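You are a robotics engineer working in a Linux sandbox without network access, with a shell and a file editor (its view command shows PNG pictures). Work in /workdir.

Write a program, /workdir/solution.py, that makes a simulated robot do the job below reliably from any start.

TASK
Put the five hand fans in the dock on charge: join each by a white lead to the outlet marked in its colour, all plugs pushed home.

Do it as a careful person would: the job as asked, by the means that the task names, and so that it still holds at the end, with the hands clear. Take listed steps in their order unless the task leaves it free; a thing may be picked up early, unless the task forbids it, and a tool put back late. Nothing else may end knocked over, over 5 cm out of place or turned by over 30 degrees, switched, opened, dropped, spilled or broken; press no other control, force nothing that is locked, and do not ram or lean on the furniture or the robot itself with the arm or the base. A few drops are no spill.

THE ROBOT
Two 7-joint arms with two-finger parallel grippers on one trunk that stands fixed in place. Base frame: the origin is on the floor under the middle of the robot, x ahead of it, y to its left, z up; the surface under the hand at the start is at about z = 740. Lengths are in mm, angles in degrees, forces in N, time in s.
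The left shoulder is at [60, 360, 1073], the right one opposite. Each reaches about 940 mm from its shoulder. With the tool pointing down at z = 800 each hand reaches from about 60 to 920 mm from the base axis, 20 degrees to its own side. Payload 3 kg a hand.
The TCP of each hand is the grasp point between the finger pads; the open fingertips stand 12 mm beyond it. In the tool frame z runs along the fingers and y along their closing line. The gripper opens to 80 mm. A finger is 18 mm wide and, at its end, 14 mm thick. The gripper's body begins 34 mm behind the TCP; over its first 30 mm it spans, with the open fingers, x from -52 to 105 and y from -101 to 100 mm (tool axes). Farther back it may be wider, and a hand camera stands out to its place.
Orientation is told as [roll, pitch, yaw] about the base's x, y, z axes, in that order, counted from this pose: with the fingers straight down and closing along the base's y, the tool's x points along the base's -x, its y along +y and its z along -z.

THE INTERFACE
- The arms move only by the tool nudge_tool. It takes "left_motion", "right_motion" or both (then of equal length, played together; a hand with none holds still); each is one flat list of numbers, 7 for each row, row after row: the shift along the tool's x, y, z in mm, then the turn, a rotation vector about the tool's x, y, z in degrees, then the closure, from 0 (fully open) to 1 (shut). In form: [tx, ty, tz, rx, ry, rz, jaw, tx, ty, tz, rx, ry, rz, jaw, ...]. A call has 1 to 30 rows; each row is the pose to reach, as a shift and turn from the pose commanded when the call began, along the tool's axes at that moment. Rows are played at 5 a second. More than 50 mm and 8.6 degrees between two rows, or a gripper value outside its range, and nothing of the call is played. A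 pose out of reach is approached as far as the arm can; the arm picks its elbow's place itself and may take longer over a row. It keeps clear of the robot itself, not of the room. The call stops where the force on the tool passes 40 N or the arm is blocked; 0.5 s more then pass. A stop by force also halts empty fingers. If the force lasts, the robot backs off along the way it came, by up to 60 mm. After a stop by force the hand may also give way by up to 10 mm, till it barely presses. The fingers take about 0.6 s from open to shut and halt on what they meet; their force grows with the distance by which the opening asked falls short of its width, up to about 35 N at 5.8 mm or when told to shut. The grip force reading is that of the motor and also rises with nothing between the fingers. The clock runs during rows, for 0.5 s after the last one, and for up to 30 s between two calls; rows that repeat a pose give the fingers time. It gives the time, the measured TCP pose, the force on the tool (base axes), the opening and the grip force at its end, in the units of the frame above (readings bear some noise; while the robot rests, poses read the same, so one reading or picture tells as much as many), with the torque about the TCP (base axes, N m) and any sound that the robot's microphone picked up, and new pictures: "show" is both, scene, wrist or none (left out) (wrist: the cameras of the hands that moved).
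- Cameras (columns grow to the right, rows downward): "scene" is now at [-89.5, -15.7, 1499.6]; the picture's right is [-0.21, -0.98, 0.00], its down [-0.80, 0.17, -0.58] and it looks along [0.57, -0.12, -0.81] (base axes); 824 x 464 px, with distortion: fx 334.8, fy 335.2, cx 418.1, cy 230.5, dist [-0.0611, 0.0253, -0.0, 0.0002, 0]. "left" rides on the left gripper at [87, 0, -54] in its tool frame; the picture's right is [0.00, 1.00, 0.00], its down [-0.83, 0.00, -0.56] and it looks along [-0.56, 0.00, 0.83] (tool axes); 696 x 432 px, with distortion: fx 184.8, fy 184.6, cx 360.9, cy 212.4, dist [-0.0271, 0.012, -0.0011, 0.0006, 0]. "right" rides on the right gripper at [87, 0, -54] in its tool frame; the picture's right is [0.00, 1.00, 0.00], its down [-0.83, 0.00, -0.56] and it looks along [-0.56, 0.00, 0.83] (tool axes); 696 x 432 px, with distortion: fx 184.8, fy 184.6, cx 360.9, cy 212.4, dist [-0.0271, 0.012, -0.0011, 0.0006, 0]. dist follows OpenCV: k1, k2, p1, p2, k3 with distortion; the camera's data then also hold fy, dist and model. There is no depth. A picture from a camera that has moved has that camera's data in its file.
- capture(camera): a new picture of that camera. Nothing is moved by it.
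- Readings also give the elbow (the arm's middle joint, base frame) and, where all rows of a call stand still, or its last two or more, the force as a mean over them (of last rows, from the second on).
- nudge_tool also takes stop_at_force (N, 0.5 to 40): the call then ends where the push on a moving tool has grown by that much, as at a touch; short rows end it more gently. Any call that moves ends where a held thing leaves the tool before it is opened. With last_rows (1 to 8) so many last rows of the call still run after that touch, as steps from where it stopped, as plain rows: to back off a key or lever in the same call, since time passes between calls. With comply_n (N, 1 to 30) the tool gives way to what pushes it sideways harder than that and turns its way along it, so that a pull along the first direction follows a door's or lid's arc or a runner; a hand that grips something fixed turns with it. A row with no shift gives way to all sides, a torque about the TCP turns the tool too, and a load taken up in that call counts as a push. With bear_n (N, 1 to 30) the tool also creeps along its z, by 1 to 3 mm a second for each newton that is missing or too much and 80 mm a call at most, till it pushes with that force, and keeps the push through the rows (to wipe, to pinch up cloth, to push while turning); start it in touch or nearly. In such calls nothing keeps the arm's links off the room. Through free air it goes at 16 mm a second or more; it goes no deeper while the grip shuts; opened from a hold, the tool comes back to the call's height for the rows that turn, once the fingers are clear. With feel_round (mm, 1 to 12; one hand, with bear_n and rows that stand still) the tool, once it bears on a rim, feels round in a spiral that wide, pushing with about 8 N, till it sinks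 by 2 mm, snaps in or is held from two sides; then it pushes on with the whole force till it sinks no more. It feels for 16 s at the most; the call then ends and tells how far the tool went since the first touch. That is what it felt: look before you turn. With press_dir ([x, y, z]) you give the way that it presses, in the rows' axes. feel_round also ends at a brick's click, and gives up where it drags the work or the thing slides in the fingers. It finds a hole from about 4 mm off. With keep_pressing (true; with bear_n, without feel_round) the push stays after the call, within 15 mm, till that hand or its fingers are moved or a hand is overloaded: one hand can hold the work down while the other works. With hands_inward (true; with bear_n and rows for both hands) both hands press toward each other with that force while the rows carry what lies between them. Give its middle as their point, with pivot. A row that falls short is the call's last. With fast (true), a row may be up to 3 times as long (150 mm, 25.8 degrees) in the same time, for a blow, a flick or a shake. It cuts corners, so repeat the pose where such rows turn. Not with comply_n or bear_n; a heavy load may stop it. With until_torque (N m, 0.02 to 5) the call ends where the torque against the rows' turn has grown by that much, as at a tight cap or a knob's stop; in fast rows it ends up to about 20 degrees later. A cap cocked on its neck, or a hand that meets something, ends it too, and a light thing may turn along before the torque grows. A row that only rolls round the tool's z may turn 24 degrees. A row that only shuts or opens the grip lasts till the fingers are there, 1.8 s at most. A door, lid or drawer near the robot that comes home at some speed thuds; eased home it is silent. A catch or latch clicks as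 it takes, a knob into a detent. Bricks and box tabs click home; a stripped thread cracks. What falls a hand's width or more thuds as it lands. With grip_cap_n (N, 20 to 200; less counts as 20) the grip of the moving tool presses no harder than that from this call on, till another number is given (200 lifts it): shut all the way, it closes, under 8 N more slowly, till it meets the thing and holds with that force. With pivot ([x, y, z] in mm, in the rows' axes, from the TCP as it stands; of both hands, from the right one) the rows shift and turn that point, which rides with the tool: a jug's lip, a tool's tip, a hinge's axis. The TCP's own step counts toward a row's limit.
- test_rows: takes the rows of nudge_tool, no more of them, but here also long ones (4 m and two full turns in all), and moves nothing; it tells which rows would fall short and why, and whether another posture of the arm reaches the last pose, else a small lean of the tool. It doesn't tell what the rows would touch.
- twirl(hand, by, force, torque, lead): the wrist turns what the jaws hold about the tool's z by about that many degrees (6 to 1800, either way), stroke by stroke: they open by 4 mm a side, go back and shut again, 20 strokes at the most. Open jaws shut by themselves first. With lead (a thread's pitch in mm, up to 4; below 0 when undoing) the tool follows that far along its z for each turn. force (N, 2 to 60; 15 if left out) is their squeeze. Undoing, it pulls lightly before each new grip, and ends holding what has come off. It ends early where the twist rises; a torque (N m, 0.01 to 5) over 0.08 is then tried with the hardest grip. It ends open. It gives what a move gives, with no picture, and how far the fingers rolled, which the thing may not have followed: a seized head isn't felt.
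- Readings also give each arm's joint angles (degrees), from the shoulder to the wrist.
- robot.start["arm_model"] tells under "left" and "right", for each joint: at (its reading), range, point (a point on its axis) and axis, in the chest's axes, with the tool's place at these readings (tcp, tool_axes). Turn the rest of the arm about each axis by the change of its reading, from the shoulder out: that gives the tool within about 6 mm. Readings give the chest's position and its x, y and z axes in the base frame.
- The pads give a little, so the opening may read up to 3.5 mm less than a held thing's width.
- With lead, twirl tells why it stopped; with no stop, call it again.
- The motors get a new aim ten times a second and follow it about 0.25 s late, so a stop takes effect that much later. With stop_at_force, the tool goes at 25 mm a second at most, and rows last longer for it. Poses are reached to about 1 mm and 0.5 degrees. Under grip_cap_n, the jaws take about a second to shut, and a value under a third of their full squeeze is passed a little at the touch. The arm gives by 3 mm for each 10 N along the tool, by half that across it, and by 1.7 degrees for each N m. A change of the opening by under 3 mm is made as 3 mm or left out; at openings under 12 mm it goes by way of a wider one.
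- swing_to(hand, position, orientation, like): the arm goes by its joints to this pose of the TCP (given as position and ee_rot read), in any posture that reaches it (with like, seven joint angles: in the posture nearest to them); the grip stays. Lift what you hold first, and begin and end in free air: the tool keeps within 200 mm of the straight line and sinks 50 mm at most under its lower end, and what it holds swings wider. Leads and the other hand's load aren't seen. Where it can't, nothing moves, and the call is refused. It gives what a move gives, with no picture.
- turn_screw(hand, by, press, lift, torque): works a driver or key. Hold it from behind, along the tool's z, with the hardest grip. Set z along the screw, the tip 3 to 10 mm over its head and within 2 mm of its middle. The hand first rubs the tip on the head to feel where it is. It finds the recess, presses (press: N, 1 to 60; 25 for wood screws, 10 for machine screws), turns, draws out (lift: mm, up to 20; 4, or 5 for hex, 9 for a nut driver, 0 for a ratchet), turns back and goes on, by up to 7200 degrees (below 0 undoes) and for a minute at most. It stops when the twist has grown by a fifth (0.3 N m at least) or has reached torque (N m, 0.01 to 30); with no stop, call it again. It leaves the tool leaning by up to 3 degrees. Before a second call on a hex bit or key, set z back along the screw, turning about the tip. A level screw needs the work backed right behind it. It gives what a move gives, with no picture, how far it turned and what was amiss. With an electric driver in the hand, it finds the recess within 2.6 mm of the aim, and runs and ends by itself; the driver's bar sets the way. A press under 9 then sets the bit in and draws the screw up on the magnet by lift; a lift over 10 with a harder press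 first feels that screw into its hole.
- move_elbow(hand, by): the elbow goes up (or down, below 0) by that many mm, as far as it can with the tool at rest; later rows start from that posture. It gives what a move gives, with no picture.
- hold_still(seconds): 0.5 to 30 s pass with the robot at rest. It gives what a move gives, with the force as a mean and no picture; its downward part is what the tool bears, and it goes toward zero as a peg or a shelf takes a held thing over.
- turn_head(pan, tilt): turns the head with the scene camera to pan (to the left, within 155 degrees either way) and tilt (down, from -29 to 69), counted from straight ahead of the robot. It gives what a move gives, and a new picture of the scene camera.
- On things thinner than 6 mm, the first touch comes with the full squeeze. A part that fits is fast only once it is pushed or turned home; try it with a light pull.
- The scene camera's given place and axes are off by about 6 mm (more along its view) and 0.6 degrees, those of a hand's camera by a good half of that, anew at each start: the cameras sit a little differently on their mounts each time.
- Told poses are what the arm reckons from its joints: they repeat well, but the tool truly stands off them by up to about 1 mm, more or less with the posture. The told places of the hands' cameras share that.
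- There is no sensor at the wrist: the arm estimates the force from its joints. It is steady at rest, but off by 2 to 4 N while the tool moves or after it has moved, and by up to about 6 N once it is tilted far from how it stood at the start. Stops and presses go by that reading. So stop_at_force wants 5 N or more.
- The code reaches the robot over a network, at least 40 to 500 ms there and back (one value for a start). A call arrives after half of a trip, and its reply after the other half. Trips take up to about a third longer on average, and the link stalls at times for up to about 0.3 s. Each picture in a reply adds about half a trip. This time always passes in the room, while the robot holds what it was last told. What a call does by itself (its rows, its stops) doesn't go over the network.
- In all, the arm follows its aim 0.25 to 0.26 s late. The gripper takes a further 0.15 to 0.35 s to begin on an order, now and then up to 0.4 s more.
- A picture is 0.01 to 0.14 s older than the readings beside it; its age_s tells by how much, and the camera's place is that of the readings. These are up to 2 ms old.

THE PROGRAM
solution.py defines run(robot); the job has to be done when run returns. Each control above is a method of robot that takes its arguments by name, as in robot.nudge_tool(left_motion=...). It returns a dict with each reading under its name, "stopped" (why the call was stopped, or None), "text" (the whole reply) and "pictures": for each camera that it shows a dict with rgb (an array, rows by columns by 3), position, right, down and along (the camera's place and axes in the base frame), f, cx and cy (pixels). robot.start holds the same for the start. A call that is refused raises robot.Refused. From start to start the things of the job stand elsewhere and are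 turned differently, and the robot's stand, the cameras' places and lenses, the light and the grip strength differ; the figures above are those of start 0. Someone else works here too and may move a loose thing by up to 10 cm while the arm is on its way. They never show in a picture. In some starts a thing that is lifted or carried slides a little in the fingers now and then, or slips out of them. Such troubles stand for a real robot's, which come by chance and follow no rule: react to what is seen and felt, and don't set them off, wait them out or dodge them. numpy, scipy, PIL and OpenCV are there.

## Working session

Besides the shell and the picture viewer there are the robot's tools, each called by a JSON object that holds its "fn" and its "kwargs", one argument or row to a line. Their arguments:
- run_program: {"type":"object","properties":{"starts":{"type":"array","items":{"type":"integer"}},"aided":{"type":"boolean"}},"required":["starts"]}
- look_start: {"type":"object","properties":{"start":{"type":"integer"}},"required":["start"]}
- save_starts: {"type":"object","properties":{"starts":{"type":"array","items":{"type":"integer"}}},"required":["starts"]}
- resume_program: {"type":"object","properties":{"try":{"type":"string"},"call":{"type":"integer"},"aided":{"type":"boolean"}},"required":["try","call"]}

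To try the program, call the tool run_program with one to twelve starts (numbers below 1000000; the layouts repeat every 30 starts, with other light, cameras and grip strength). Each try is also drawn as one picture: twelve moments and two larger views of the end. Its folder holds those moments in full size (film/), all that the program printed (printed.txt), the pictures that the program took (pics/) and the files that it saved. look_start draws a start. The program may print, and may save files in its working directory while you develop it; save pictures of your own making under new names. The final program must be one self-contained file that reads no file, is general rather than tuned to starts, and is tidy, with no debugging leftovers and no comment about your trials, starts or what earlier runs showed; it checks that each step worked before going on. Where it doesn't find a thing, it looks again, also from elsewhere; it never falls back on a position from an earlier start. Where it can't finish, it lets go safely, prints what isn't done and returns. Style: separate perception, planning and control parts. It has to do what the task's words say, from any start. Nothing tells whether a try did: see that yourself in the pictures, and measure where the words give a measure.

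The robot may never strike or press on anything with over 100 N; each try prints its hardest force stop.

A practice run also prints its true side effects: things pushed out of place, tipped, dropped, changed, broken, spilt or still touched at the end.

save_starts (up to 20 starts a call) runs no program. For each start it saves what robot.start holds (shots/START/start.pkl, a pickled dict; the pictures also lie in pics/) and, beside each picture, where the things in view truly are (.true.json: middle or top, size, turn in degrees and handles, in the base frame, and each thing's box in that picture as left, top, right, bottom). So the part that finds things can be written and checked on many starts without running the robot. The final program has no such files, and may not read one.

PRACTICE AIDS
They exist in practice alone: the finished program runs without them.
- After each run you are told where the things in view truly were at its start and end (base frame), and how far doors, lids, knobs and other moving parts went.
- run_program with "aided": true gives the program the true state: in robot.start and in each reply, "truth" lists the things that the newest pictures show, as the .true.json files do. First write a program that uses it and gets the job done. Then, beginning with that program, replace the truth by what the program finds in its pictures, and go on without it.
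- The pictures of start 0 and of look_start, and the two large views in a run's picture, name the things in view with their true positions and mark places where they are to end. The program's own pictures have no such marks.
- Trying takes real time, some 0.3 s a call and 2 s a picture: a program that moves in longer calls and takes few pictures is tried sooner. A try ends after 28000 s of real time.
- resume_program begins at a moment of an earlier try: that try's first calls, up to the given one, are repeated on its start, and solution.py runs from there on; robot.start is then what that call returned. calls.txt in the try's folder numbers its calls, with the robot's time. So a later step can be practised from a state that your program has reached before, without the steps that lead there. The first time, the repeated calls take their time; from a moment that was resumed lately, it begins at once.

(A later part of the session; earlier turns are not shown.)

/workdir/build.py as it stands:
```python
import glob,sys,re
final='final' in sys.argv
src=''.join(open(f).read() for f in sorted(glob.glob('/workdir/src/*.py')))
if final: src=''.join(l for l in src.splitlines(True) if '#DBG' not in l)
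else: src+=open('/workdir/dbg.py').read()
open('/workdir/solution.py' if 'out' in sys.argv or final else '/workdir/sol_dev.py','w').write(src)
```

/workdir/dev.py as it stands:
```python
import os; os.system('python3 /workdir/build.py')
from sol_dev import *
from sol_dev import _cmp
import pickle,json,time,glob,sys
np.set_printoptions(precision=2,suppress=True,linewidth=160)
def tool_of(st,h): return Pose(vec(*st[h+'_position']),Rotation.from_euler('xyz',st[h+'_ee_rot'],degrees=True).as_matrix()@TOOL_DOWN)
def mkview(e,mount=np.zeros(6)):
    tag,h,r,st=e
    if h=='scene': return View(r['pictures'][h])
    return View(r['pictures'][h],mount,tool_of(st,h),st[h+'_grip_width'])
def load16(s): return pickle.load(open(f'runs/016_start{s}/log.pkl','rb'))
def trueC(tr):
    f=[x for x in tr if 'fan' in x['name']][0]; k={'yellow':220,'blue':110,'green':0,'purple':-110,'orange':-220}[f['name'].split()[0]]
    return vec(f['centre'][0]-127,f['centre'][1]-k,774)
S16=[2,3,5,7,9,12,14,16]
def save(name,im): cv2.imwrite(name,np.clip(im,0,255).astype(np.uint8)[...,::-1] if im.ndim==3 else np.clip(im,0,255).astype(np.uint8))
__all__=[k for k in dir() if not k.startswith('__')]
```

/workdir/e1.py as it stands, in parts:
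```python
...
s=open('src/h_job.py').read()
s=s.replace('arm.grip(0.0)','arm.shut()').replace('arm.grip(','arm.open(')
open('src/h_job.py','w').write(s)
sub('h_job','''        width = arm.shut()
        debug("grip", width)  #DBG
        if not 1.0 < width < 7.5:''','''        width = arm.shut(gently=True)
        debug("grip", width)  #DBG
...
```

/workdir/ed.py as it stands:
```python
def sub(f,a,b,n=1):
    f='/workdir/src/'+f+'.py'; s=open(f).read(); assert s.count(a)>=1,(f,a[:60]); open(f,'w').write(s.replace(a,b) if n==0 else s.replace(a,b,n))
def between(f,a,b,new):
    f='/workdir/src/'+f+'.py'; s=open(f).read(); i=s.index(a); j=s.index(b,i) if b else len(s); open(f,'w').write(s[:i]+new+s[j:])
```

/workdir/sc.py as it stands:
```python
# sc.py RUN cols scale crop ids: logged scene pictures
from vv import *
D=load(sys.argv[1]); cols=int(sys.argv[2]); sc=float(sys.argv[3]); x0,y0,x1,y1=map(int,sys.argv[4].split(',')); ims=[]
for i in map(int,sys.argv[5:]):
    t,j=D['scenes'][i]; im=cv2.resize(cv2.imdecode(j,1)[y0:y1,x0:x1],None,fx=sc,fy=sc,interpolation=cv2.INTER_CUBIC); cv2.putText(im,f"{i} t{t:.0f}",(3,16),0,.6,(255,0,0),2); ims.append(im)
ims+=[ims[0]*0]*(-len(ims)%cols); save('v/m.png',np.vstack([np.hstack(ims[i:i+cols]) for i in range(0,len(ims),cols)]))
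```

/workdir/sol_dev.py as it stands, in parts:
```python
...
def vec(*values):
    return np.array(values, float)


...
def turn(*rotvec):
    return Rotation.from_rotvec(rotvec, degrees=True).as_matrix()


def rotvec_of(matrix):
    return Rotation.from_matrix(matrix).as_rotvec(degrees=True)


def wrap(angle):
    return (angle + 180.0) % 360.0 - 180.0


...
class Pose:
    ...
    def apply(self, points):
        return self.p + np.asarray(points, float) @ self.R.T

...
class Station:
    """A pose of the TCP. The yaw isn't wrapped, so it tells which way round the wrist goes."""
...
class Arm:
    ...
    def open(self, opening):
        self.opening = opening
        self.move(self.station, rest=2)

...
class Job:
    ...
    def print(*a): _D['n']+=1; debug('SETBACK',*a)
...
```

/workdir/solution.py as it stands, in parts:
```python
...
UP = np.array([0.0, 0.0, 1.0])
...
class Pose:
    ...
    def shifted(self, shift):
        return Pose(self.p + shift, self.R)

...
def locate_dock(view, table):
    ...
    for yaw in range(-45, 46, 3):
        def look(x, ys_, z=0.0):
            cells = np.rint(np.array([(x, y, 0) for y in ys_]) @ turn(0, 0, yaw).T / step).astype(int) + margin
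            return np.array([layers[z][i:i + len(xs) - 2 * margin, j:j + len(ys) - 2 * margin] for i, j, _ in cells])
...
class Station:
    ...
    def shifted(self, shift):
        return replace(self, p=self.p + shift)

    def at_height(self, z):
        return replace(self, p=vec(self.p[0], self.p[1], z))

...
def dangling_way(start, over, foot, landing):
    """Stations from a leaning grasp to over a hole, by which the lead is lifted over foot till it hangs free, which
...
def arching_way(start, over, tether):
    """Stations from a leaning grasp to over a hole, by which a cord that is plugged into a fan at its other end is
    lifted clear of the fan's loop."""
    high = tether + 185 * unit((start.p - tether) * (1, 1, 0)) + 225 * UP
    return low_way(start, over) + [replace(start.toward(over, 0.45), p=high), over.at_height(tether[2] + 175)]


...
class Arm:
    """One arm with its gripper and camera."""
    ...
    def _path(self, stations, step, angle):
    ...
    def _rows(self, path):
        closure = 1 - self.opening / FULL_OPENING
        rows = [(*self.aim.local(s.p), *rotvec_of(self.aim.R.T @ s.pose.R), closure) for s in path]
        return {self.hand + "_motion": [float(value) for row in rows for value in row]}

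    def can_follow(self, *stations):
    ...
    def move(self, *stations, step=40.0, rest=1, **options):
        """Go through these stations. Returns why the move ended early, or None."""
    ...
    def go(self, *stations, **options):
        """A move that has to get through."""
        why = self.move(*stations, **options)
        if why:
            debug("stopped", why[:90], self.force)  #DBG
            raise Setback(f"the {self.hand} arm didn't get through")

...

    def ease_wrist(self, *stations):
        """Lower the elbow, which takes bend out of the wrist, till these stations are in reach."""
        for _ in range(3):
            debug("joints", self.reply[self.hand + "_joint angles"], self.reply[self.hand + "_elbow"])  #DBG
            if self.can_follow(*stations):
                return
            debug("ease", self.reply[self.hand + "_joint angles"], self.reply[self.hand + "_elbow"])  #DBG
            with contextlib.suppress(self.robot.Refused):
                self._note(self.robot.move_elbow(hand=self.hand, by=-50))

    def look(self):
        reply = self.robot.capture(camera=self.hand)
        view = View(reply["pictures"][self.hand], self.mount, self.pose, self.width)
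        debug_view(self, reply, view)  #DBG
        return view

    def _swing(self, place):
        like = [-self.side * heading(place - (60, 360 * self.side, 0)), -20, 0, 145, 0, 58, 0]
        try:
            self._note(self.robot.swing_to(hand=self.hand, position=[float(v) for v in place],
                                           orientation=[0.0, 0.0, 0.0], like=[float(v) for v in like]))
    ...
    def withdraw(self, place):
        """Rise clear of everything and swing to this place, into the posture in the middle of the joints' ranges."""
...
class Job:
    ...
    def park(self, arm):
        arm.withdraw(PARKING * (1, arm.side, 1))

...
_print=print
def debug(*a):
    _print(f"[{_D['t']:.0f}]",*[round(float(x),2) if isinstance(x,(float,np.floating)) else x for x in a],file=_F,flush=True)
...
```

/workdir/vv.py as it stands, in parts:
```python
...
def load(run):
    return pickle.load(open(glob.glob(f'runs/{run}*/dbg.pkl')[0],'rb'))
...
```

```bash
cd /workdir; cat > st1.py <<'EOF'
import re,glob,sys
for r in sorted(sum([glob.glob(f'runs/{a}_start*') for a in sys.argv[1:]],[])):
    L=open(r+'/log.txt').read().splitlines(); out=[]
    for i,l in enumerate(L):
        m=re.match(r'\[(\d+)\] held \d+ (.).*?(e\[.*\] tilt\d+|FALSE)',l)
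        if not m: continue
        pre=next((re.search(r'tilt(\d+)',x) for x in L[i::-1][1:40] if re.match(r'\[\d+\] (caged|close)',x)),None)
        n=0;res='?'
        for x in L[i+1:]:
            if ' push ' in x: n+=1
            if ' after ' in x: res='ok' if any('True' in y for y in L[i:L.index(x)]) else 'FAIL'; break
            if 'SETBACK' in x: res='sb'; break
        t=re.search(r'tilt(\d+)',m[3]); 
        out.append(f"{m[2]}{90-int(pre[1]) if pre else '?'}>{t[1] if t else '?'}:{n}{'' if res=='ok' else res}")
    print(r[5:],' '.join(out))
EOF
python3 st1.py 023 031 032 037
```

```text
023_start1 s0>3:1FAIL l0>2:1FAIL s12>12:1FAIL l0>1:1FAIL s0>2:1FAIL l0>2:1FAIL s0>2:1FAIL l0>1:1FAIL s0>1:2FAIL l0>1:1FAIL
023_start3 s0>1:1FAIL l0>1:1FAIL s0>2:1FAIL l0>0:1FAIL s0>2:1FAIL l0>2:1FAIL s0>1:1FAIL l0>1:1FAIL s0>1:1FAIL l0>2:1FAIL
023_start7 s0>1:1FAIL l0>1:1FAIL s0>1:1FAIL l0>2:1FAIL s0>1:1FAIL l0>1:1FAIL s0>2:1FAIL l0>1:1FAIL s0>2:1FAIL l0>1:1FAIL
031_start0 s0>2:1FAIL l0>1:1FAIL s0>2:1FAIL l0>2:1FAIL s2>1:1FAIL l0>0:1FAIL s0>2:1FAIL l0>4:1FAIL
031_start12 s0>2:1FAIL l0>2:1FAIL s0>1:1FAIL l0>1:1FAIL s0>1:1FAIL l3>2:1FAIL s0>1:1FAIL s0>2:1FAIL l0>2:1FAIL l0>1:1FAIL
031_start15 s0>2:1FAIL s0>1:2FAIL l0>0:1FAIL s1>1:1FAIL l0>1:1FAIL l0>1:1FAIL
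031_start2 s4>5:1FAIL l-1>1:1FAIL s0>2:1FAIL l0>1:1FAIL s0>0:1FAIL l0>2:1FAIL s0>1:1FAIL l0>1:1FAIL s0>1:1FAIL l0>0:1FAIL
031_start5 s0>2:1FAIL l0>3:1FAIL s0>2:1FAIL l0>2:1FAIL s0>2:1FAIL l0>1:1FAIL s0>2:1FAIL l0>1:1FAIL s0>0:1FAIL l0>1:1FAIL
031_start6 s0>2:1FAIL l0>1:1FAIL s0>2:1FAIL l9>11:11FAIL s0>2:1FAIL l3>1:1FAIL s0>1:0sb s19>18:15FAIL l0>2:1FAIL s0>1:1FAIL l2>1:1FAIL
031_start8 s0>1:1FAIL l0>1:1FAIL s0>1:1FAIL l3>6:1FAIL s0>1:1FAIL l0>2:1FAIL s0>1:1FAIL l0>1:1FAIL
031_start9 s3>1:1FAIL l0>1:1FAIL s0>0:1FAIL l6>9:2FAIL s0>1:1FAIL l2>1:2FAIL s0>0:1FAIL l0>0:1FAIL s0>1:1FAIL l2>1:1FAIL
032_start0 s7>11:1 l0>3:1 s4>2:1 l0>1:1 s0>1:1 l0>1:0sb l11>9:7
032_start15 s4>2:1 s0>1:1 l0>1:0sb l20>19:0sb s0>2:1 l0>2:1 s0>1:1 l0>0:1 l3>2:5 s2>0:3 l-8>7:6
032_start8 s0>1:1 l0>0:1 s0>1:1 l2>0:5 s0>0:1 l0>1:1 s-3>3:1 l0>1:1 s0>1:1 l-5>5:1
032_start9 s1>1:1 l4>2:1 s0>0:1 l9>9:6 s1>2:1 l6>3:0sb l10>6:0sb l12>15:0sb l12>11:11 s0>1:1 l0>2:1 s0>2:2 l0>1:1
037_start0 s0>1:1 l0>1:1 s1>6:42FAIL s0>4:1 l0>2:0sb l11>5:1 s3>1:1 l0>1:1 s0>1:1 l0>1:1
037_start13 s2>2:1 l-3>5:1FAIL s0>1:1 l0>1:1 s2>2:1 l0>1:0sb l14>12:0sb l8>10:31 s2>1:1 l0>2:1 s0>1:4 l0>2:0sb l1>1:1
037_start15 s0>0:1 s0>2:1 l9>1:0sb l18>13:7FAIL l0>3:1 s0>2:1 l0>1:1 s0>2:3 l0>1:2
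037_start8 s0>2:1 l5>2:1 s0>2:1 l0>2:1
```

```bash
cd /workdir; cat src/d_plug.py | sed -n 40,208p; python3 - <<'EOF'
import pickle
st=pickle.load(open('shots/1/start.pkl','rb')); print(st['arm_model']['left']); print({k:v for k,v in st.items() if 'chest' in k})
EOF
```

```text
SHADED_SHARE = 0.45   # of the body's lower half, which is too dark to count


def silhouette(view, shape, pose):
    """Points of the plug's outline in this picture (plug frame), their outward normals there, and their parts."""
    parts, toward = np.array(shape.parts), unit(pose.local(view.camera.p))
    if abs(toward[2]) > 0.5:        # the metal's flanks mirror the surroundings; only its broad face is light
        parts[0, :, 2] = np.sign(toward[2]) * shape.tip[2] / 2
    parts[1] -= SHADED_SHARE * np.outer(np.minimum(parts[1, :, 1:] @ pose.R[2, 1:], 0), pose.R[2] * (0, 1, 1))
    pixels = view.project(pose.apply(parts))
    rings = [cv2.convexHull(p.astype(np.float32), returnPoints=False)[:, 0] for p in pixels]
    borders = []
    for p, ring in zip(pixels, rings):
        edges = np.roll(p[ring], -1, 0) - p[ring]
        lengths = np.linalg.norm(edges, axis=1) + 1e-9
        borders.append((p[ring], edges[:, ::-1] * (1, -1) / lengths[:, None], lengths))
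    result = []
    for part, (ring, (corners, normals, lengths)) in enumerate(zip(rings, borders)):
        ends = np.cumsum(lengths)
        along = (np.arange(24) + 0.5) * ends[-1] / 24 if part != 1 else (np.arange(56) + 0.5) * ends[-1] / 56
        edge = np.searchsorted(ends, along)
        share = ((ends[edge] - along) / lengths[edge])[:, None]
        a, b = ring[edge], np.roll(ring, -1)[edge]
        points = parts[part][a] * share + parts[part][b] * (1 - share)
        places = pixels[part][a] * share + pixels[part][b] * (1 - share)
        keep = points[:, 0] > 0.5 - shape.length / 2
        for other, (corners_, normals_, _) in enumerate(borders):
            if other != part:
                keep &= (places @ normals_.T - (corners_ * normals_).sum(1)).max(1) > 0.7
        result.append((points[keep], normals[edge][keep], np.full(keep.sum(), part)))
    return [np.concatenate(column) for column in zip(*result)]


def find_edges(view, pixels, normals, reach, either_way=False):
    """Along each normal, the offset of the step from light to dark, and its height."""
    steps = np.arange(-reach - 1, reach + 1.01, 0.5)
    grid = (pixels[:, None] + normals[:, None] * steps[:, None]).astype(np.float32)
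    profile = cv2.remap(view.whiteness, grid, None, cv2.INTER_LINEAR)
    visible = cv2.remap(view.clear, grid[:, len(steps) // 2, None], None, cv2.INTER_LINEAR)[:, 0] > 0.99
    drop = profile[:, :-4] - profile[:, 4:]
    drop = np.abs(drop) if either_way else drop
    steps = steps[2:-2]
    i = np.clip(np.argmax(drop * np.exp(-0.5 * (steps / reach) ** 2), axis=1), 1, len(steps) - 2)
    a, b, c = (drop[np.arange(len(i)), i + k] for k in (-1, 0, 1))
    return steps[i] + np.clip(0.25 * (a - c) / np.minimum(a - 2 * b + c, -1e-6), -0.5, 0.5), b, visible


EDGE_BIAS = 0.35     # pixels by which blur makes a white thing look larger


def fit_plug(views, shape, pose, prior, reaches=(4, 3, 2, 2, 1.5), either_way=False):
    """Move a plug till its outline lies on the edges in all pictures; prior(pose) gives further residuals.

    Each picture may be off by about a pixel against the others."""
    probes, count = np.eye(6) * 0.1, len(views)
    slips, score = np.zeros((count, 2)), 0.0
    damping = np.diag([0.1, 0.1, 0.1, 0.002, 0.005, 0.005] + [0.0] * 2 * count)
    for reach in reaches:
        moved = [pose] + [pose.nudged(d) for d in probes]
        rest = np.array([prior(m) for m in moved])
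        rows = [block_diag((rest[1:] - rest[0]).T / 0.1, np.eye(2 * count) / 0.6)]
        wanted, marks = [-rest[0], -slips.ravel() / 0.6], []
        for view, slip, own in zip(views, slips, np.eye(count)):
            points, normals, parts = silhouette(view, shape, pose)
            pixels = view.project(np.array([m.apply(points) for m in moved])) + slip
            offset, height, visible = find_edges(view, pixels[0], normals, reach, either_way)
            offset -= EDGE_BIAS
            quality = np.clip(height / (0.25 if either_way else 0.6), 0, 1) * visible
            weight = quality * np.where(parts == 1, 1.0, 0.6) / np.sqrt(1 + (offset / (0.35 * reach)) ** 2) / 1.2
            slopes = np.hstack([((pixels[1:] - pixels[0]) * normals).sum(2).T / 0.1, np.kron(own, normals)])
            rows.append(slopes * weight[:, None])
            wanted.append(offset * weight)
            marks.append(np.column_stack([quality * np.exp(-0.5 * (offset / 0.7) ** 2), parts])[visible])
        marks = np.vstack(marks)
        if len(marks) < 25:
            return Plug(shape, pose, 0.0)
        score = sum(share * marks[marks[:, 1] == part, 0].sum() / max((marks[:, 1] == part).sum(), 3)
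                    for part, share in enumerate((0.2, 0.6, 0.2)))
        a, b = np.vstack(rows), np.concatenate(wanted)
        change = np.linalg.solve(a.T @ a + damping, a.T @ b)
        pose, slips = pose.nudged(change[:6]), slips + change[6:].reshape(-1, 2)
    return Plug(shape, pose, score)


def rate_filling(views, plug):
    """Lower a plug's score by the share of its body that doesn't look light."""
    (length, width, thickness), start = plug.shape.body, plug.shape.sleeve[0] - plug.shape.length / 2
    inside = plug.pose.apply([(start + x, y * (width / 2 - 2.5), z * (thickness / 2 - 2.5))
                              for x in np.linspace(3, length - 3, 6) for y in (-1, 0, 1) for z in (-1, 1)])
    around = plug.pose.p + 24 * np.array([direction(a) for a in range(0, 360, 15)])
    light = []
    for view in views:
        levels = view.sample(inside, view.whiteness)[view.sees(inside)]
        if len(levels):
            ground = np.percentile(view.sample(around, view.whiteness), 25)
            light.append(levels > 0.5 * (ground + np.percentile(levels, 75)))
    plug.score *= np.concatenate(light).mean() ** 2 if light else 0.0
    return plug


def keeping_level(start, firmness=1.0):
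    """Prior for a plug that may slide and swing about the vertical, but keeps its height and its lean."""
    return lambda pose: firmness * np.append((pose.p[2] - start.p[2]) / 0.15, (pose.R[2] - start.R[2]) / 0.005)


def lying(shape, place, yaw, height, on_edge=False):
    return Pose(vec(place[0], place[1], height + shape.body[1 if on_edge else 2] / 2),
                turn(0, 0, yaw) @ turn(90 * on_edge, 0, 0))


def best_views(views, place, count=3):
    """The pictures that show this place best: near, from above, and not hidden by the hand."""
    around = place + box_corners((-14, -14, 0), (14, 14, 0))
    def cost(view):
        ray = view.camera.p - place
        return np.linalg.norm(ray) ** 2 / max(ray[2], 1.0) + 400 * (1 - view.sees(around).mean())
    ranked = sorted((v for v in views if v.sees(around).any()), key=cost)
    return [v for v in ranked[:count] if cost(v) < 2.2 * cost(ranked[0])]


def refit(views, plug, reaches, firmness=1.0):
    return rate_filling(views, fit_plug(views, plug.shape, plug.pose, keeping_level(plug.pose, firmness), reaches))


def best_of(plugs):
    return max(plugs, key=lambda plug: plug.score)


def identify_plug(views, place, yaw, height):
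    """The plug that best explains the pictures near this place, pointing along yaw or against it.

    It is taken to rest level at this height, flat or on edge, unless another pose fits clearly better."""
    views = best_views(views, vec(place[0], place[1], height))
    if not views:
        return None
    tries = [refit(views, Plug(shape, lying(shape, place, yaw + flip, height + 0.5, on_edge)), (4, 3, 2))
             for shape in (LARGE, SMALL) for flip in (0, 180) for on_edge in (False, True)]
    merit = lambda plug: plug.score - 0.08 * (plug.roll > 45)
    tries.sort(key=merit, reverse=True)
    level = refit(views, tries[0], (1.5, 1.5))
    if level.score < 0.75:
        level = max((refit(views, Plug(t.shape, t.pose.shifted(turn(0, 0, yaw) @ shift)), (2, 1.5, 1.5))
                     for t in tries[:3] for shift in ((0, 0, 0), (4, 0, 0), (-4, 0, 0), (0, 2.5, 0), (0, -2.5, 0))),
                    key=merit)
    if level.score > 0.75 or len(views) < 2:
        return level
    free = best_of(refit(views, t, (4, 3, 2, 2, 1.5), 0.03) for t in tries[:2] + [level])
    return free if free.score > level.score + 0.13 else level


def plug_in_fingers(view, expected):
    """The held plug as the hand's own camera shows it, near the pose that is expected."""
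    def prior(pose):
        offset = expected.pose.local(pose.p)
        return np.concatenate([offset / (20, 1.5, 0.4), rotvec_of(expected.pose.R.T @ pose.R) / (0.5, 1.5, 4)])
    tries = [fit_plug([view], expected.shape, expected.pose.nudged(vec(shift, 0, 0, 0, 0, 0)), prior,
                      (3, 2, 1.5, 1.5), either_way=True) for shift in (0, -3, 3, -6, 6, -9, 9)]
    return max(tries, key=lambda plug: plug.score - 0.005 * np.linalg.norm(plug.pose.p - expected.pose.p))


def gone_from(views, shape, hole):
    """Whether these pictures show that no plug stands in this hole: its body would look white in all of them."""
    body = hole + np.outer(np.linspace(5, shape.body[0] - 3, 6), UP)
    white = [level > view.white_level - 0.6 for view in views if np.linalg.norm(view.camera.p - hole) < 330
             for level in view.sample(body, view.whiteness)[view.sees(body)]]
    debug("  stands", shape.name, np.mean(white)) if white and np.mean(white) < 0.9 else 0  #DBG
    return len(white) >= 6 and np.mean(white) < 0.65
{'at': [17.9, -8.15, 6.02, 137.62, 1.28, 50.53, 22.89], 'range': [[-164.0, 164.0], [-99.0, 99.0], [-164.0, 164.0], [6.0, 174.0], [-164.0, 164.0], [-33.0, 179.0], [-209.0, 119.0]], 'point': [[60.0, 360.0, 0.0], [60.0, 360.0, 0.0], [17.4, 373.8, 312.8], [92.0, 340.6, 324.4], [412.0, 202.0, 143.7], [412.0, 202.0, 143.7], [492.8, 167.3, 36.7]], 'axis': [[0.0, 0.0, -1.0], [0.3074, 0.9516, 0.0], [0.1348, -0.0435, -0.9899], [0.4044, 0.9145, 0.0148], [-0.7093, 0.3033, 0.6363], [0.3914, 0.9202, -0.0024], [0.0017, 0.0019, 1.0]], 'slides': [False, False, False, False, False, False, False], 'tcp': [492.7, 167.2, -63.3], 'tool_axes': [[-1.0, 0.0026, 0.0017], [0.0026, 1.0, -0.0019], [-0.0017, -0.0019, -1.0]]}
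{'chest position': [-0.1, 0.0, 1073.1], 'chest axes': [[1.0, -0.0002, 0.0], [0.0002, 1.0, 0.0], [0.0, 0.0, 1.0]]}
```

```bash
cd /workdir; cat > kin.py <<'EOF'
from dev import *
st=pickle.load(open('shots/1/start.pkl','rb'))
class K:
    def __init__(s,hand):
        m=st['arm_model'][hand]; s.at=np.array(m['at']); s.pt=np.array(m['point'])+(0,0,1073.1); s.ax=np.array(m['axis']); s.rng=np.array(m['range']); s.tcp=np.array(m['tcp'])+(0,0,1073.1); s.R=np.array(m['tool_axes']).T; s.hand=hand
    def fk(s,q):
        P=Pose(np.zeros(3),np.eye(3)); pts=[];axs=[]
        for k in range(7):
            pts.append(P.apply(s.pt[k])); axs.append(P.R@s.ax[k]); R=turn(*(s.ax[k]*(q[k]-s.at[k]))); P=P@Pose(s.pt[k]-R@s.pt[k],R)
        return Pose(P.apply(s.tcp),P.R@s.R),np.array(pts),np.array(axs)
    def J(s,q):
        T,p,a=s.fk(q); return T,np.vstack([np.cross(a,T.p-p).T*np.pi/180,a.T*5])
    def ik(s,q,G):
        q=np.array(q,float)
        for i in range(100):
            T,J=s.J(q); e=np.r_[G.p-T.p,5*rotvec_of(G.R@T.R.T)]
            if np.linalg.norm(e)<.1: return q
            d=J.T@np.linalg.solve(J@J.T+.05*np.eye(6),e); q+=d*min(1,15/abs(d).max())
    def loop(s,q,G,step=8):
        out=[];n0=None
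        for i in range(150):
            n=np.linalg.svd(s.J(q)[1])[2][-1]
            if n0 is not None and n@n0<0:n=-n
            n0=n;q=s.ik(q+step*n,G); out.append(q)
        return out
if __name__=='__main__':
    k=K('right'); print(k.fk([-101.6, -23.8, 130.7, 159.5, 11.8, -31.3, 25.5])[0].p,k.fk([-101.6, -23.8, 130.7, 159.5, 11.8, -31.3, 25.5])[1][3])
    for p in [(520,-200,795),(420,-100,795),(637,-330,800),(520,0,795)]:
        G=Station(vec(*p),0,42).pose; q=k.ik([-20,10,0,140,0,0,0],G); print(p); last=None
        for q in k.loop(q,G,10)+k.loop(q,G,-10)[:0]:
            e=k.fk(q)[1][3]
            if e[2]>1080 and (last is None or np.linalg.norm(e-last)>75): print('  ',wrap(q).round(),e.round()); last=e
EOF
python3 kin.py
```

```text
[ 510.63 -200.52  882.3 ] [ 156.87 -199.39 1340.49]
(520, -200, 795)
   [ 35.  36.  -4. 150.  26. -46.   7.] [ 270. -220. 1280.]
   [ 61.  41. -32. 152.   9. -41.  33.] [ 224. -154. 1267.]
   [ 80.  54. -54. 151. -13. -42.  64.] [ 177.  -93. 1221.]
   [ 89.  70. -66. 149. -30. -48.  91.] [ 140.  -53. 1149.]
   [-33.  79.  65. 139.  37. -81. -62.] [ 366. -472. 1099.]
   [-24.  62.  55. 142.  41. -71. -45.] [ 363. -419. 1180.]
   [-10.  48.  41. 144.  40. -61. -30.] [ 343. -354. 1236.]
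   [ 12.  38.  19. 147.  35. -52. -11.] [ 306. -278. 1272.]
   [ 42.  36. -11. 150.  23. -44.  13.] [ 260. -204. 1280.]
   [ 66.  43. -38. 152.   4. -41.  40.] [ 213. -140. 1260.]
   [ 83.  58. -58. 151. -19. -43.  72.] [ 166.  -81. 1205.]
   [ 91.  76. -69. 148. -34. -51.  99.] [ 129.  -45. 1121.]
   [-33.  78.  64. 139.  37. -81. -61.] [ 366. -470. 1103.]
   [-23.  61.  54. 142.  41. -71. -45.] [ 362. -416. 1183.]
   [ -9.  48.  41. 144.  40. -61. -29.] [ 342. -352. 1238.]
(420, -100, 795)
   [ 54.  36.   4. 150.  54. -47.   5.] [ 204. -153. 1280.]
   [ 84.  38. -25. 154.  42. -36.  26.] [ 123. -111. 1275.]
   [105.  48. -50. 158.  10. -29.  62.] [  49.  -82. 1245.]
   [115.  63. -66. 156. -28. -31. 102.] [   1.  -61. 1189.]
   [120.  78. -74. 152. -48. -40. 129.] [ -29.  -48. 1114.]
   [-11.  79.  62. 140.  44. -93. -43.] [ 385. -347. 1098.]
   [  0.  62.  53. 142.  51. -80. -29.] [ 362. -295. 1178.]
   [ 15.  48.  40. 145.  55. -68. -17.] [ 316. -239. 1236.]
   [ 33.  40.  23. 147.  56. -57.  -7.] [ 262. -192. 1267.]
   [ 58.  36.  -0. 150.  53. -45.   7.] [ 193. -146. 1281.]
   [ 87.  39. -28. 154.  39. -34.  30.] [ 113. -107. 1273.]
   [107.  49. -52. 158.   6. -29.  67.] [  43.  -80. 1240.]
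   [116.  65. -68. 156. -32. -32. 106.] [  -4.  -58. 1180.]
   [121.  82. -75. 151. -50. -42. 133.] [ -33.  -48. 1096.]
(637, -330, 800)
   [  8.  38.  -4. 137.   2. -37.   4.] [ 318. -329. 1271.]
   [ 35.  45. -36. 136. -21. -40.  39.] [ 311. -246. 1249.]
   [ 49.  58. -54. 132. -34. -46.  64.] [ 302. -182. 1201.]
   [ 57.  72. -66. 129. -40. -54.  84.] [ 291. -138. 1137.]
   [-52.  82.  71. 126.  40. -64. -88.] [ 316. -563. 1089.]
   [-45.  65.  60. 129.  40. -55. -70.] [ 326. -525. 1167.]
   [-35.  52.  47. 132.  35. -47. -52.] [ 328. -472. 1222.]
   [-18.  42.  26. 135.  23. -40. -28.] [ 325. -405. 1259.]
   [ 11.  38.  -7. 137.   0. -37.   6.] [ 318. -322. 1270.]
   [ 37.  46. -38. 135. -23. -40.  42.] [ 310. -238. 1245.]
   [ 51.  60. -56. 132. -35. -47.  68.] [ 301. -174. 1192.]
   [ 59.  75. -68. 129. -40. -56.  87.] [ 289. -132. 1124.]
   [-51.  79.  69. 127.  40. -63. -85.] [ 318. -558. 1103.]
   [-44.  63.  58. 130.  39. -53. -67.] [ 327. -517. 1178.]
   [-29.  48.  39. 134.  31. -44. -43.] [ 327. -446. 1240.]
   [ -6.  39.  13. 137.  14. -38. -13.] [ 322. -369. 1268.]
   [ 22.  40. -20. 137.  -9. -38.  21.] [ 315. -289. 1265.]
   [ 42.  50. -46. 134. -28. -42.  51.] [ 307. -215. 1230.]
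(520, 0, 795)
   [ 87.  50. -32. 124.  66. -16.   2.] [ 119.  -75. 1222.]
   [101.  70. -71. 119. -79. -24. 151.] [  78.  -45. 1156.]
   [  1.  82.  66. 109.  50. -82. -60.] [ 376. -279. 1085.]
   [ 10.  66.  52. 111.  61. -70. -49.] [ 354. -242. 1153.]
   [ 23.  54.  36. 114.  68. -57. -40.] [ 313. -198. 1202.]
   [ 46.  46.  11. 116.  75. -41. -30.] [ 246. -144. 1233.]
   [ 70.  46. -14. 119.  79. -27. -20.] [ 174. -100. 1234.]
   [ 92.  51. -39. 130.  39. -14.  29.] [ 105.  -73. 1222.]
   [103.  75. -74. 118. -79. -29. 156.] [  70.  -39. 1131.]
   [  1.  82.  66. 109.  50. -82. -60.] [ 376. -280. 1083.]
   [ 10.  67.  52. 111.  60. -70. -49.] [ 355. -243. 1152.]
```

```bash
cd /workdir; for s in 0 13 15 8; do echo == $s; grep -a -A1 -e "\] joints" runs/037_start$s/log.txt | grep -a -e joints -e " held " | awk '/joints/{j=$0} / held /{print j, $4,$5,$6}' | sed 's/\.[0-9]//g' | cut -c1-110; done
```

```text
== 0
[206] joints [39, 26, -14, 117, -93, 12, 117] [236, -243, 1322] s[636. -63. 880.]
[453] joints [-36, 39, 72, 138, -113, 52, 118] [282, -427, 1303] l[520. -61. 878.]
[577] joints [8, 27, 19, 117, -98, 24, 113] [266, 300, 1319] s[637. 51. 880.]
[1717] joints [-18, 24, 34, 125, -114, 21, 117] [257, -376, 1333] s[ 636. -172.
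[1866] joints [116, 57, -70, 140, 121, 16, -50] [5, -73, 1217] l[ 521. -151.
[1967] joints [100, 84, -74, 89, 69, 34, 21] [82, -34, 1080] s[638. 159. 879.]
[2083] joints [-20, 40, 66, 129, -107, 55, 118] [301, 368, 1291] l[520. -14. 879.]
[2174] joints [56, 28, -41, 122, 148, 4, -122] [219, -220, 1321] s[ 636. -281.
[2271] joints [-77, -37, 111, 151, -13, -19, 63] [87, -130, 1304] l[ 521. -107.
== 13
[244] joints [-107, -35, 135, 133, 8, -14, 31] [186, -157, 1294] s[ 638. -111.
[503] joints [-75, -43, 104, 149, -35, -21, 84] [79, -115, 1288] l[ 521. -111.
[599] joints [24, 28, 7, 112, -88, 23, 110] [258, 255, 1310] s[636. 1. 880.]
[733] joints [91, 30, -53, 128, -71, 6, 117] [121, 158, 1321] l[519. -21. 878.]
[824] joints [-28, 24, 39, 127, -120, 18, 117] [249, -404, 1335] s[ 637. -220.
[1216] joints [84, 42, -34, 102, -38, 23, 94] [132, 104, 1262] l[ 520. -200.
[1544] joints [1, 23, 21, 122, -106, 20, 117] [257, 327, 1331] s[635. 110. 882.]
[1678] joints [-71, -47, 121, 129, 15, 2, 51] [45, 89, 1257] l[519. -64. 878.]
[2197] joints [59, 31, -8, 108, -67, 30, 110] [189, 161, 1297] l[ 520. -156.
== 15
[215] joints [82, 48, -46, 108, -5, 6, 59] [156, -97, 1240] s[638. 89. 880.]
[580] joints [-105, -45, 112, 134, -49, -29, 84] [201, 142, 1270] s[636. 197. 882.]
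[1006] joints [85, 40, -36, 106, -39, 20, 96] [129, -108, 1270] l[521. 179. 872.]
[1196] joints [-60, 31, 79, 147, -122, 39, 118] [218, 476, 1334] l[519. 178. 872.]
[1276] joints [21, 27, 9, 114, -92, 22, 112] [259, -268, 1315] s[638. -21. 881.]
[1399] joints [96, 33, -61, 131, -69, 1, 117] [107, -145, 1315] l[520. -0. 877.]
[1713] joints [49, 25, -37, 122, 150, 4, -130] [225, 245, 1330] s[636. 308. 880.]
== 8
[155] joints [83, 29, -44, 124, -68, 10, 113] [140, -162, 1320] s[537. 39. 879.]
[259] joints [128, 43, -68, 145, 4, 0, 67] [-29, -126, 1283] l[420. 39. 878.]
[454] joints [-61, 49, 91, 160, -120, 65, 118] [245, 533, 1278] l[420. 130. 877.]
```

```bash
cd /workdir; grep -n -B2 -A1 move_elbow runs/037_start13/calls.txt | head -12; grep -n -B2 move_elbow runs/037_start8/calls.txt | head -3; python3 build.py out; cat >> solution.py <<'EOF'

def run(robot):
    h='right'; a=Arm(robot,h); a.opening=0.0
    J=lambda: [round(x) for x in a.reply[h+'_joint angles']]
    _print(J(), a.station.p, a.station.angles)
    over=a.station; down=over.shifted(-110*UP)
    t=robot.test_rows(**a._rows(a._path([down],100,25))); _print({k:v for k,v in t.items() if k!='pictures'})
    for up in (0,60,140):
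      for back in (-15,10,30):
        row=[]
        for yaw in (-80,-55,-30,30,55,80):
            hi=over.shifted(up*UP)
            way=[replace(hi,tilt=back),replace(hi,tilt=back,yaw=yaw),replace(hi,yaw=yaw),hi,down]
            row.append(int(a.can_follow(*way)))
        _print(up,back,row)
    t=robot.test_rows(**a._rows(a._path([over.shifted(10*UP)],100,25))); _print(t['text'])
    q=np.array(J(),float)
    for d in ([10,5,-10,0,15,0,-15],[-10,5,10,0,-15,0,15]):
        r=robot.swing_to(hand=h,position=[float(x) for x in over.p+30*UP],orientation=a.reply[h+'_ee_rot'],like=[float(x) for x in q+d]); _print(q+d,r[h+'_joint angles'],r['t'],r['text'][:0])
EOF
```

```text
469-469 960.4 s nudge_tool
470-470 961.0 s test_rows
471:471 962.9 s move_elbow
472-472 963.3 s test_rows
473:473 964.6 s move_elbow
474-474 965.0 s test_rows
475:475 966.3 s move_elbow
476-476 966.9 s capture
--
518-518 1052.3 s nudge_tool
519-519 1052.8 s test_rows
520:520 1054.7 s move_elbow
187-187 333.8 s nudge_tool
188-188 333.9 s test_rows
189:189 335.5 s move_elbow
```

{"fn": "resume_program", "kwargs": {
  "try": "037_start13",
  "call": 469,
  "aided": true
}}

```text
start 13: the program ran to its end; ended at 991 s after 58 calls; force stops 1, the hardest at 40 N; side effects: charging lead5 a is still touched; picture: runs/038_start13/film.png
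truly, at the start (base frame, mm): white lead middle [532.0, 232.0, 742.0]; large plug middle [488.0, 133.0, 744.0], turned 160.0 degrees; small plug middle [523.0, 120.0, 744.0], turned 160.0 degrees; white lead middle [435.0, 177.0, 742.0]; large plug middle [390.0, 76.0, 744.0], turned 166.0 degrees; small plug middle [427.0, 67.0, 744.0], turned 166.0 degrees; white lead middle [459.0, -133.0, 742.0]; large plug middle [416.0, -33.0, 744.0], turned 20.0 degrees; small plug middle [452.0, -20.0, 744.0], turned 20.0 degrees; white lead middle [472.0, -380.0, 743.0]; large plug middle [480.0, -267.0, 744.0], turned -14.0 degrees; small plug middle [515.0, -280.0, 744.0], turned -12.0 degrees; white lead middle [454.0, -441.0, 743.0]; large plug middle [393.0, -348.0, 744.0], turned 24.0 degrees; small plug middle [427.0, -333.0, 744.0], turned 23.0 degrees; orange hand fan middle [647.0, -330.0, 769.0], turned -90.0 degrees
truly, at the end (base frame, mm): white lead middle [532.0, 232.0, 742.0]; large plug middle [488.0, 133.0, 744.0], turned 160.0 degrees; small plug middle [523.0, 120.0, 744.0], turned 160.0 degrees; white lead middle [593.0, 37.0, 797.0]; large plug middle [520.0, -20.0, 788.0], turned 90.0 degrees; small plug middle [638.0, -1.0, 794.0], turned 92.0 degrees; white lead middle [609.0, -76.0, 808.0]; large plug middle [521.0, -110.0, 789.0], turned -90.0 degrees; small plug middle [636.0, -110.0, 794.0], turned 90.0 degrees; white lead middle [445.0, -369.0, 742.0]; large plug middle [479.0, -264.0, 744.0], turned -32.0 degrees; small plug middle [512.0, -280.0, 744.0], turned -30.0 degrees; white lead middle [581.0, -255.0, 858.0]; large plug middle [520.0, -202.0, 905.0], turned 90.0 degrees; small plug middle [637.0, -220.0, 794.0], turned 90.0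 degrees; purple hand fan middle [647.0, -220.0, 769.0], turned -90.0 degrees
ilt': 90, 'foot_top_z': [740.0, 747.0]}, {'name': 'white lead', 'centre': [593.0, 37.0, 797.0], 'corners': [[651.0, 6.0, 829.0], [625.0, 71.0, 761.0], [565.0, 73.0, 770.0], [519.0, -20.0, 814.0]], 'top_z': 834.0}, {'name': 'large plug', 'centre': [520.0, -20.0, 788.0], 'size': [17.0, 9.0, 46.0], 'yaw': 90.0, 'tilt': 1, 'foot_top_z': [765.0, 811.0]}, {'name': 'small plug', 'centre': [638.0, -1.0, 794.0], 'size': [13.0, 8.0, 40.0], 'yaw': 92.0, 'tilt': 0, 'foot_top_z': [773.0, 814.0]}, {'name': 'white lead', 'centre': [609.0, -76.0, 808.0], 'corners': [[635.0, -25.0, 783.0], [603.0, -22.0, 800.0], [523.0, -109.0, 811.0], [661.0, -120.0, 816.0]], 'top_z': 837.0}, {'name': 'large plug', 'centre': [521.0, -110.0, 789.0], 'size': [17.0, 9.0, 46.0], 'yaw': -90.0, 'tilt': 4, 'foot_top_z': [765.0, 812.0]}, {'name': 'small plug', 'centre': [636.0, -110.0, 794.0], 'size': [13.0, 8.0, 40.0], 'yaw': 90.0, 'tilt': 0, 'foot_top_z': [773.0, 814.0]}, {'name': 'white lead', 'centre': [445.0, -369.0, 742.0], 'corners': [[503.0, -296.0, 744.0], [467.0, -282.0, 744.0], [400.0, -433.0, 742.0], [426.0, -443.0, 742.0]], 'top_z': 745.0}, {'name': 'large plug', 'centre': [479.0, -264.0, 744.0], 'size': [17.0, 9.0, 46.0], 'yaw': -32.0, 'tilt': 90, 'foot_top_z': [740.0, 749.0]}, {'name': 'small plug', 'centre': [512.0, -280.0, 744.0], 'size': [13.0, 8.0, 40.0], 'yaw': -30.0, 'tilt': 90, 'foot_top_z': [740.0, 747.0]}, {'name': 'white lead', 'centre': [585.0, -256.0, 842.0], 'corners': [[651.0, -226.0, 829.0], [521.0, -201.0, 901.0], [552.0, -294.0, 821.0], [628.0, -281.0, 795.0]], 'top_z': 919.0}, {'name': 'large plug', 'centre': [521.0, -202.0, 875.0], 'size': [17.0, 9.0, 46.0], 'yaw': 90.0, 'tilt': 2, 'foot_top_z': [852.0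, 898.0]}, {'name': 'small plug', 'centre': [637.0, -220.0, 794.0], 'size': [13.0, 8.0, 40.0], 'yaw': 90.0, 'tilt': 0, 'foot_top_z': [773.0, 814.0]}, {'name': 'purple hand fan', 'centre': [647.0, -220.0, 769.0], 'size': [92.0, 189.0, 42.0], 'yaw': -90.0, 'tilt': 0, 'foot_top_z': [748.0, 790.0], 'handles': [[610.0, -220.0, 767.0]]}]}
0 -15 [0, 0, 0, 1, 1, 1]
0 10 [0, 0, 0, 1, 1, 1]
0 30 [0, 0, 0, 0, 0, 0]
60 -15 [0, 0, 0, 0, 0, 1]
60 10 [0, 0, 0, 0, 0, 1]
60 30 [0, 0, 0, 0, 0, 1]
140 -15 [0, 0, 0, 0, 0, 0]
140 10 [0, 0, 0, 0, 0, 0]
140 30 [0, 0, 0, 0, 0, 0]
every row is in reach
[-91. -19. 121. 160.  27. -31.  10.] [-92.5, -17.4, 123.6, 160.2, 21.9, -26.5, 14.6] 989.0 
[-111.  -19.  141.  160.   -3.  -31.   40.] [-90.4, -18.3, 120.8, 160.4, 18.9, -26.3, 17.5] 990.3
```

```bash
cd /workdir; cat > e3.py <<'EOF'
from ed import *
between('g_ctl','    def ease_wrist','    def look','''    def ease_wrist(self, *stations):
        """Bring these stations into reach, if need be by taking the wrist round into another posture: the hand leans
        back, turns aside, leans forward again and turns back. Returns whether they are in reach."""
        for _ in range(3):
            debug("joints", self.reply[self.hand + "_joint angles"], self.reply[self.hand + "_elbow"])  #DBG
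            if self.can_follow(*stations):
                return True
            here = self.station
            detours = ([replace(here, tilt=tilt), replace(here, tilt=tilt, yaw=here.yaw + swing),
                        replace(here, yaw=here.yaw + swing), here]
                       for tilt in (10, -15) for swing in (40, -40, 70, -70, 100, -100))
            detour = next((way for way in detours if self.can_follow(*way, *stations)), None)
            debug("ease", detour and detour[1].angles)  #DBG
            if not detour:
                return False
            self.move(*detour, rest=0)
            self.go(here, rest=2)
        return False

''')
EOF
python3 e3.py; python3 build.py out; cat >> solution.py <<'EOF'

def run(robot):
    J=Job(robot)
    for a in J.arms.values(): J.park(a)
    for h,a in J.arms.items():
        s=a.side; _print(h,robot.start['arm_model'][h]['range'][6])
        for kind,xs,ys in (('L',(420,520),(-200,-60,60,130,200)),('S',(537,637,687),(0,150,240,330))):
          for x in xs:
            line=[]
            for y in ys:
              cell=''
              for yaw in ((-30,30) if kind=='L' else (-80,80)):
                try:
                    a.withdraw(vec(440,s*max(y,0),1000))
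                    y0=s*y; over=Station(vec(x-8,y0,882),0,42 if kind=='L' else 39.5)
                    px=x-135 if kind=='L' else x-217
                    start=Station(vec(px,y0+(30*s if kind=='L' else 0),860),s*yaw,-48)
                    a.go(start)
                    low=start.at_height(755)
                    if kind=='L': way=arching_way(low,over,vec(x+117,y0+s*60,780))
                    else: way=dangling_way(low,over,vec(px+20,y0+np.sign(s*yaw)*110,740),vec(x-242,y0,740))
                    why=a.move(*way,over,step=28)
                    if why: cell+='w'; a.go(over)
                    down=over.shifted(-110*UP); back=over.shifted(vec(-62,0,-5)); 
                    first=a.can_follow(down)
                    ok=a.ease_wrist(down,back,back.at_height(1000))
                    cell+=('+' if first else 'e') if ok else ('d' if a.ease_wrist(down) else 'X')
                    cell+='%d '%a.reply[h+'_joint angles'][5]
                except Setback as e: cell+='!'+str(e)[-9:]+' '
              line.append(f'{y}: {cell}')
            _print(kind,x,' | '.join(line))
        J.park(a)
EOF
```

```text
(no output)
```

{"fn": "run_program", "kwargs": {
  "starts": [1],
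  "aided": true
}}

```text
start 1: the program ran to its end; ended at 1549 s after 746 calls; force stops 0; side effects: none; picture: runs/039_start1/film.png
truly, at the start (base frame, mm): white lead middle [512.0, 276.0, 742.0]; large plug middle [489.0, 167.0, 744.0], turned 178.0 degrees; small plug middle [527.0, 166.0, 744.0], turned 178.0 degrees; white lead middle [392.0, 355.0, 742.0]; large plug middle [431.0, 252.0, 744.0], turned -149.0 degrees; small plug middle [464.0, 271.0, 744.0], turned -149.0 degrees; white lead middle [457.0, 0.0, 742.0]; large plug middle [414.0, 100.0, 744.0], turned 19.0 degrees; small plug middle [450.0, 113.0, 744.0], turned 19.0 degrees; white lead middle [508.0, -308.0, 742.0]; large plug middle [488.0, -199.0, 744.0], turned 0.0 degrees; small plug middle [526.0, -198.0, 744.0], turned 0.0 degrees; white lead middle [434.0, -386.0, 742.0]; large plug middle [406.0, -278.0, 744.0], turned 5.0 degrees; small plug middle [444.0, -275.0, 744.0], turned 5.0 degrees; yellow hand fan middle [647.0, 210.0, 769.0], turned -90.0 degrees
truly, at the end (base frame, mm): white lead middle [512.0, 276.0, 742.0]; large plug middle [489.0, 167.0, 744.0], turned 178.0 degrees; small plug middle [527.0, 166.0, 744.0], turned 178.0 degrees; white lead middle [392.0, 355.0, 742.0]; large plug middle [431.0, 252.0, 744.0], turned -149.0 degrees; small plug middle [464.0, 271.0, 744.0], turned -149.0 degrees; white lead middle [457.0, 0.0, 742.0]; large plug middle [414.0, 100.0, 744.0], turned 19.0 degrees; small plug middle [450.0, 113.0, 744.0], turned 19.0 degrees; white lead middle [508.0, -308.0, 742.0]; large plug middle [488.0, -199.0, 744.0], turned 0.0 degrees; small plug middle [526.0, -198.0, 744.0], turned 0.0 degrees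; white lead middle [434.0, -386.0, 742.0]; large plug middle [406.0, -278.0, 744.0], turned 5.0 degrees; small plug middle [444.0, -275.0, 744.0], turned 5.0 degrees
left [-209.0, 119.0]
L 420 -200: +33 +28  | -60: +13 +13  | 60: +-11 +-11  | 130: e5 e2  | 200: e4 e5 
L 520 -200: +28 +24  | -60: +11 +18  | 60: +52 +52  | 130: e-2 +45  | 200: e4 e4 
S 537 0: +17 +20  | 150: +-23 +-23  | 240: e3 e3  | 330: e7 +32 
S 637 0: +3 +10  | 150: +9 +16  | 240: +-23 +12  | 330: e1 +8 
S 687 0: w+1 +9  | 150: +-11 +10  | 240: +-17 +4  | 330: +-21 +1 
right [-209.0, 119.0]
L 420 -200: +33 +28  | -60: +14 +12  | 60: +-12 +-12  | 130: e4 e12  | 200: e4 e5 
L 520 -200: +30 +24  | -60: +12 +8  | 60: +52 +52  | 130: +45 +46  | 200: e4 e4 
S 537 0: +19 +22  | 150: +-22 +-22  | 240: e3 e3  | 330: e7 +32 
S 637 0: +3 +9  | 150: +9 +16  | 240: +-22 +12  | 330: e1 +8 
S 687 0: w+2 +8  | 150: +-11 +11  | 240: +-17 +3  | 330: +-21 +-26
```

```bash
cd /workdir
cat > d22.py <<'EOF'
from dev import *
for s in range(30):
    tr=[]
    for f in glob.glob(f'shots/{s}/pics/*.true.json'):
        j=json.load(open(f)); tr+= j if isinstance(j,list) else j.get('things',[])
    C=trueC(tr); o=set()
    for x in tr:
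        c=np.array(x['centre'])-C
        if 'plug' in x['name'] and (c[0]<-140 or abs(c[2]+30)>2.5 or abs(c[1])>330 or abs(x['tilt']-90)>4): o.add(f"{x['name'][0]}{c.round().astype(int).tolist()}t{x['tilt']}")
        if 'lead' in x['name'] and (x['top_z']>749 or min(p[0] for p in x['corners'])-C[0]<-168): o.add(f"lead y{c[1]:.0f} top{x['top_z']:.0f} x{min(p[0] for p in x['corners'])-C[0]:.0f}")
    print(s,C[:2].round().astype(int),*sorted(o))
EOF
python3 d22.py
```

```text
0 [520 -60] lead y-369 top754 x-175 lead y21 top745 x-209 s[-192, -351, -44]t63
1 [520 -10] lead y365 top745 x-178
2 [570  40] lead y319 top745 x-175
3 [620  40] lead y-310 top745 x-210
4 [620 -10] lead y-12 top745 x-172
5 [470 -60] lead y259 top745 x-171
6 [470  40] lead y-323 top745 x-181 lead y268 top745 x-179
7 [520 -60]
8 [420  40]
9 [520 -60]
10 [520 -60]
11 [570  40] lead y366 top745 x-172
12 [570 -60]
13 [ 520 -110]
14 [520 -10]
15 [520  90] lead y-92 top765 x-95
16 [570  40]
17 [420  40]
18 [520 -10] lead y-109 top775 x-158
19 [570 -10] lead y-302 top745 x-170
20 [520 -10]
21 [520 -60] lead y-304 top745 x-220
22 [570 -60]
23 [ 570 -110]
24 [570  40] lead y-111 top745 x-198
25 [570 -60] lead y-78 top745 x-197
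26 [420  40] lead y-54 top745 x-207
27 [620 -60]
28 [470  40]
29 [570  90]
```

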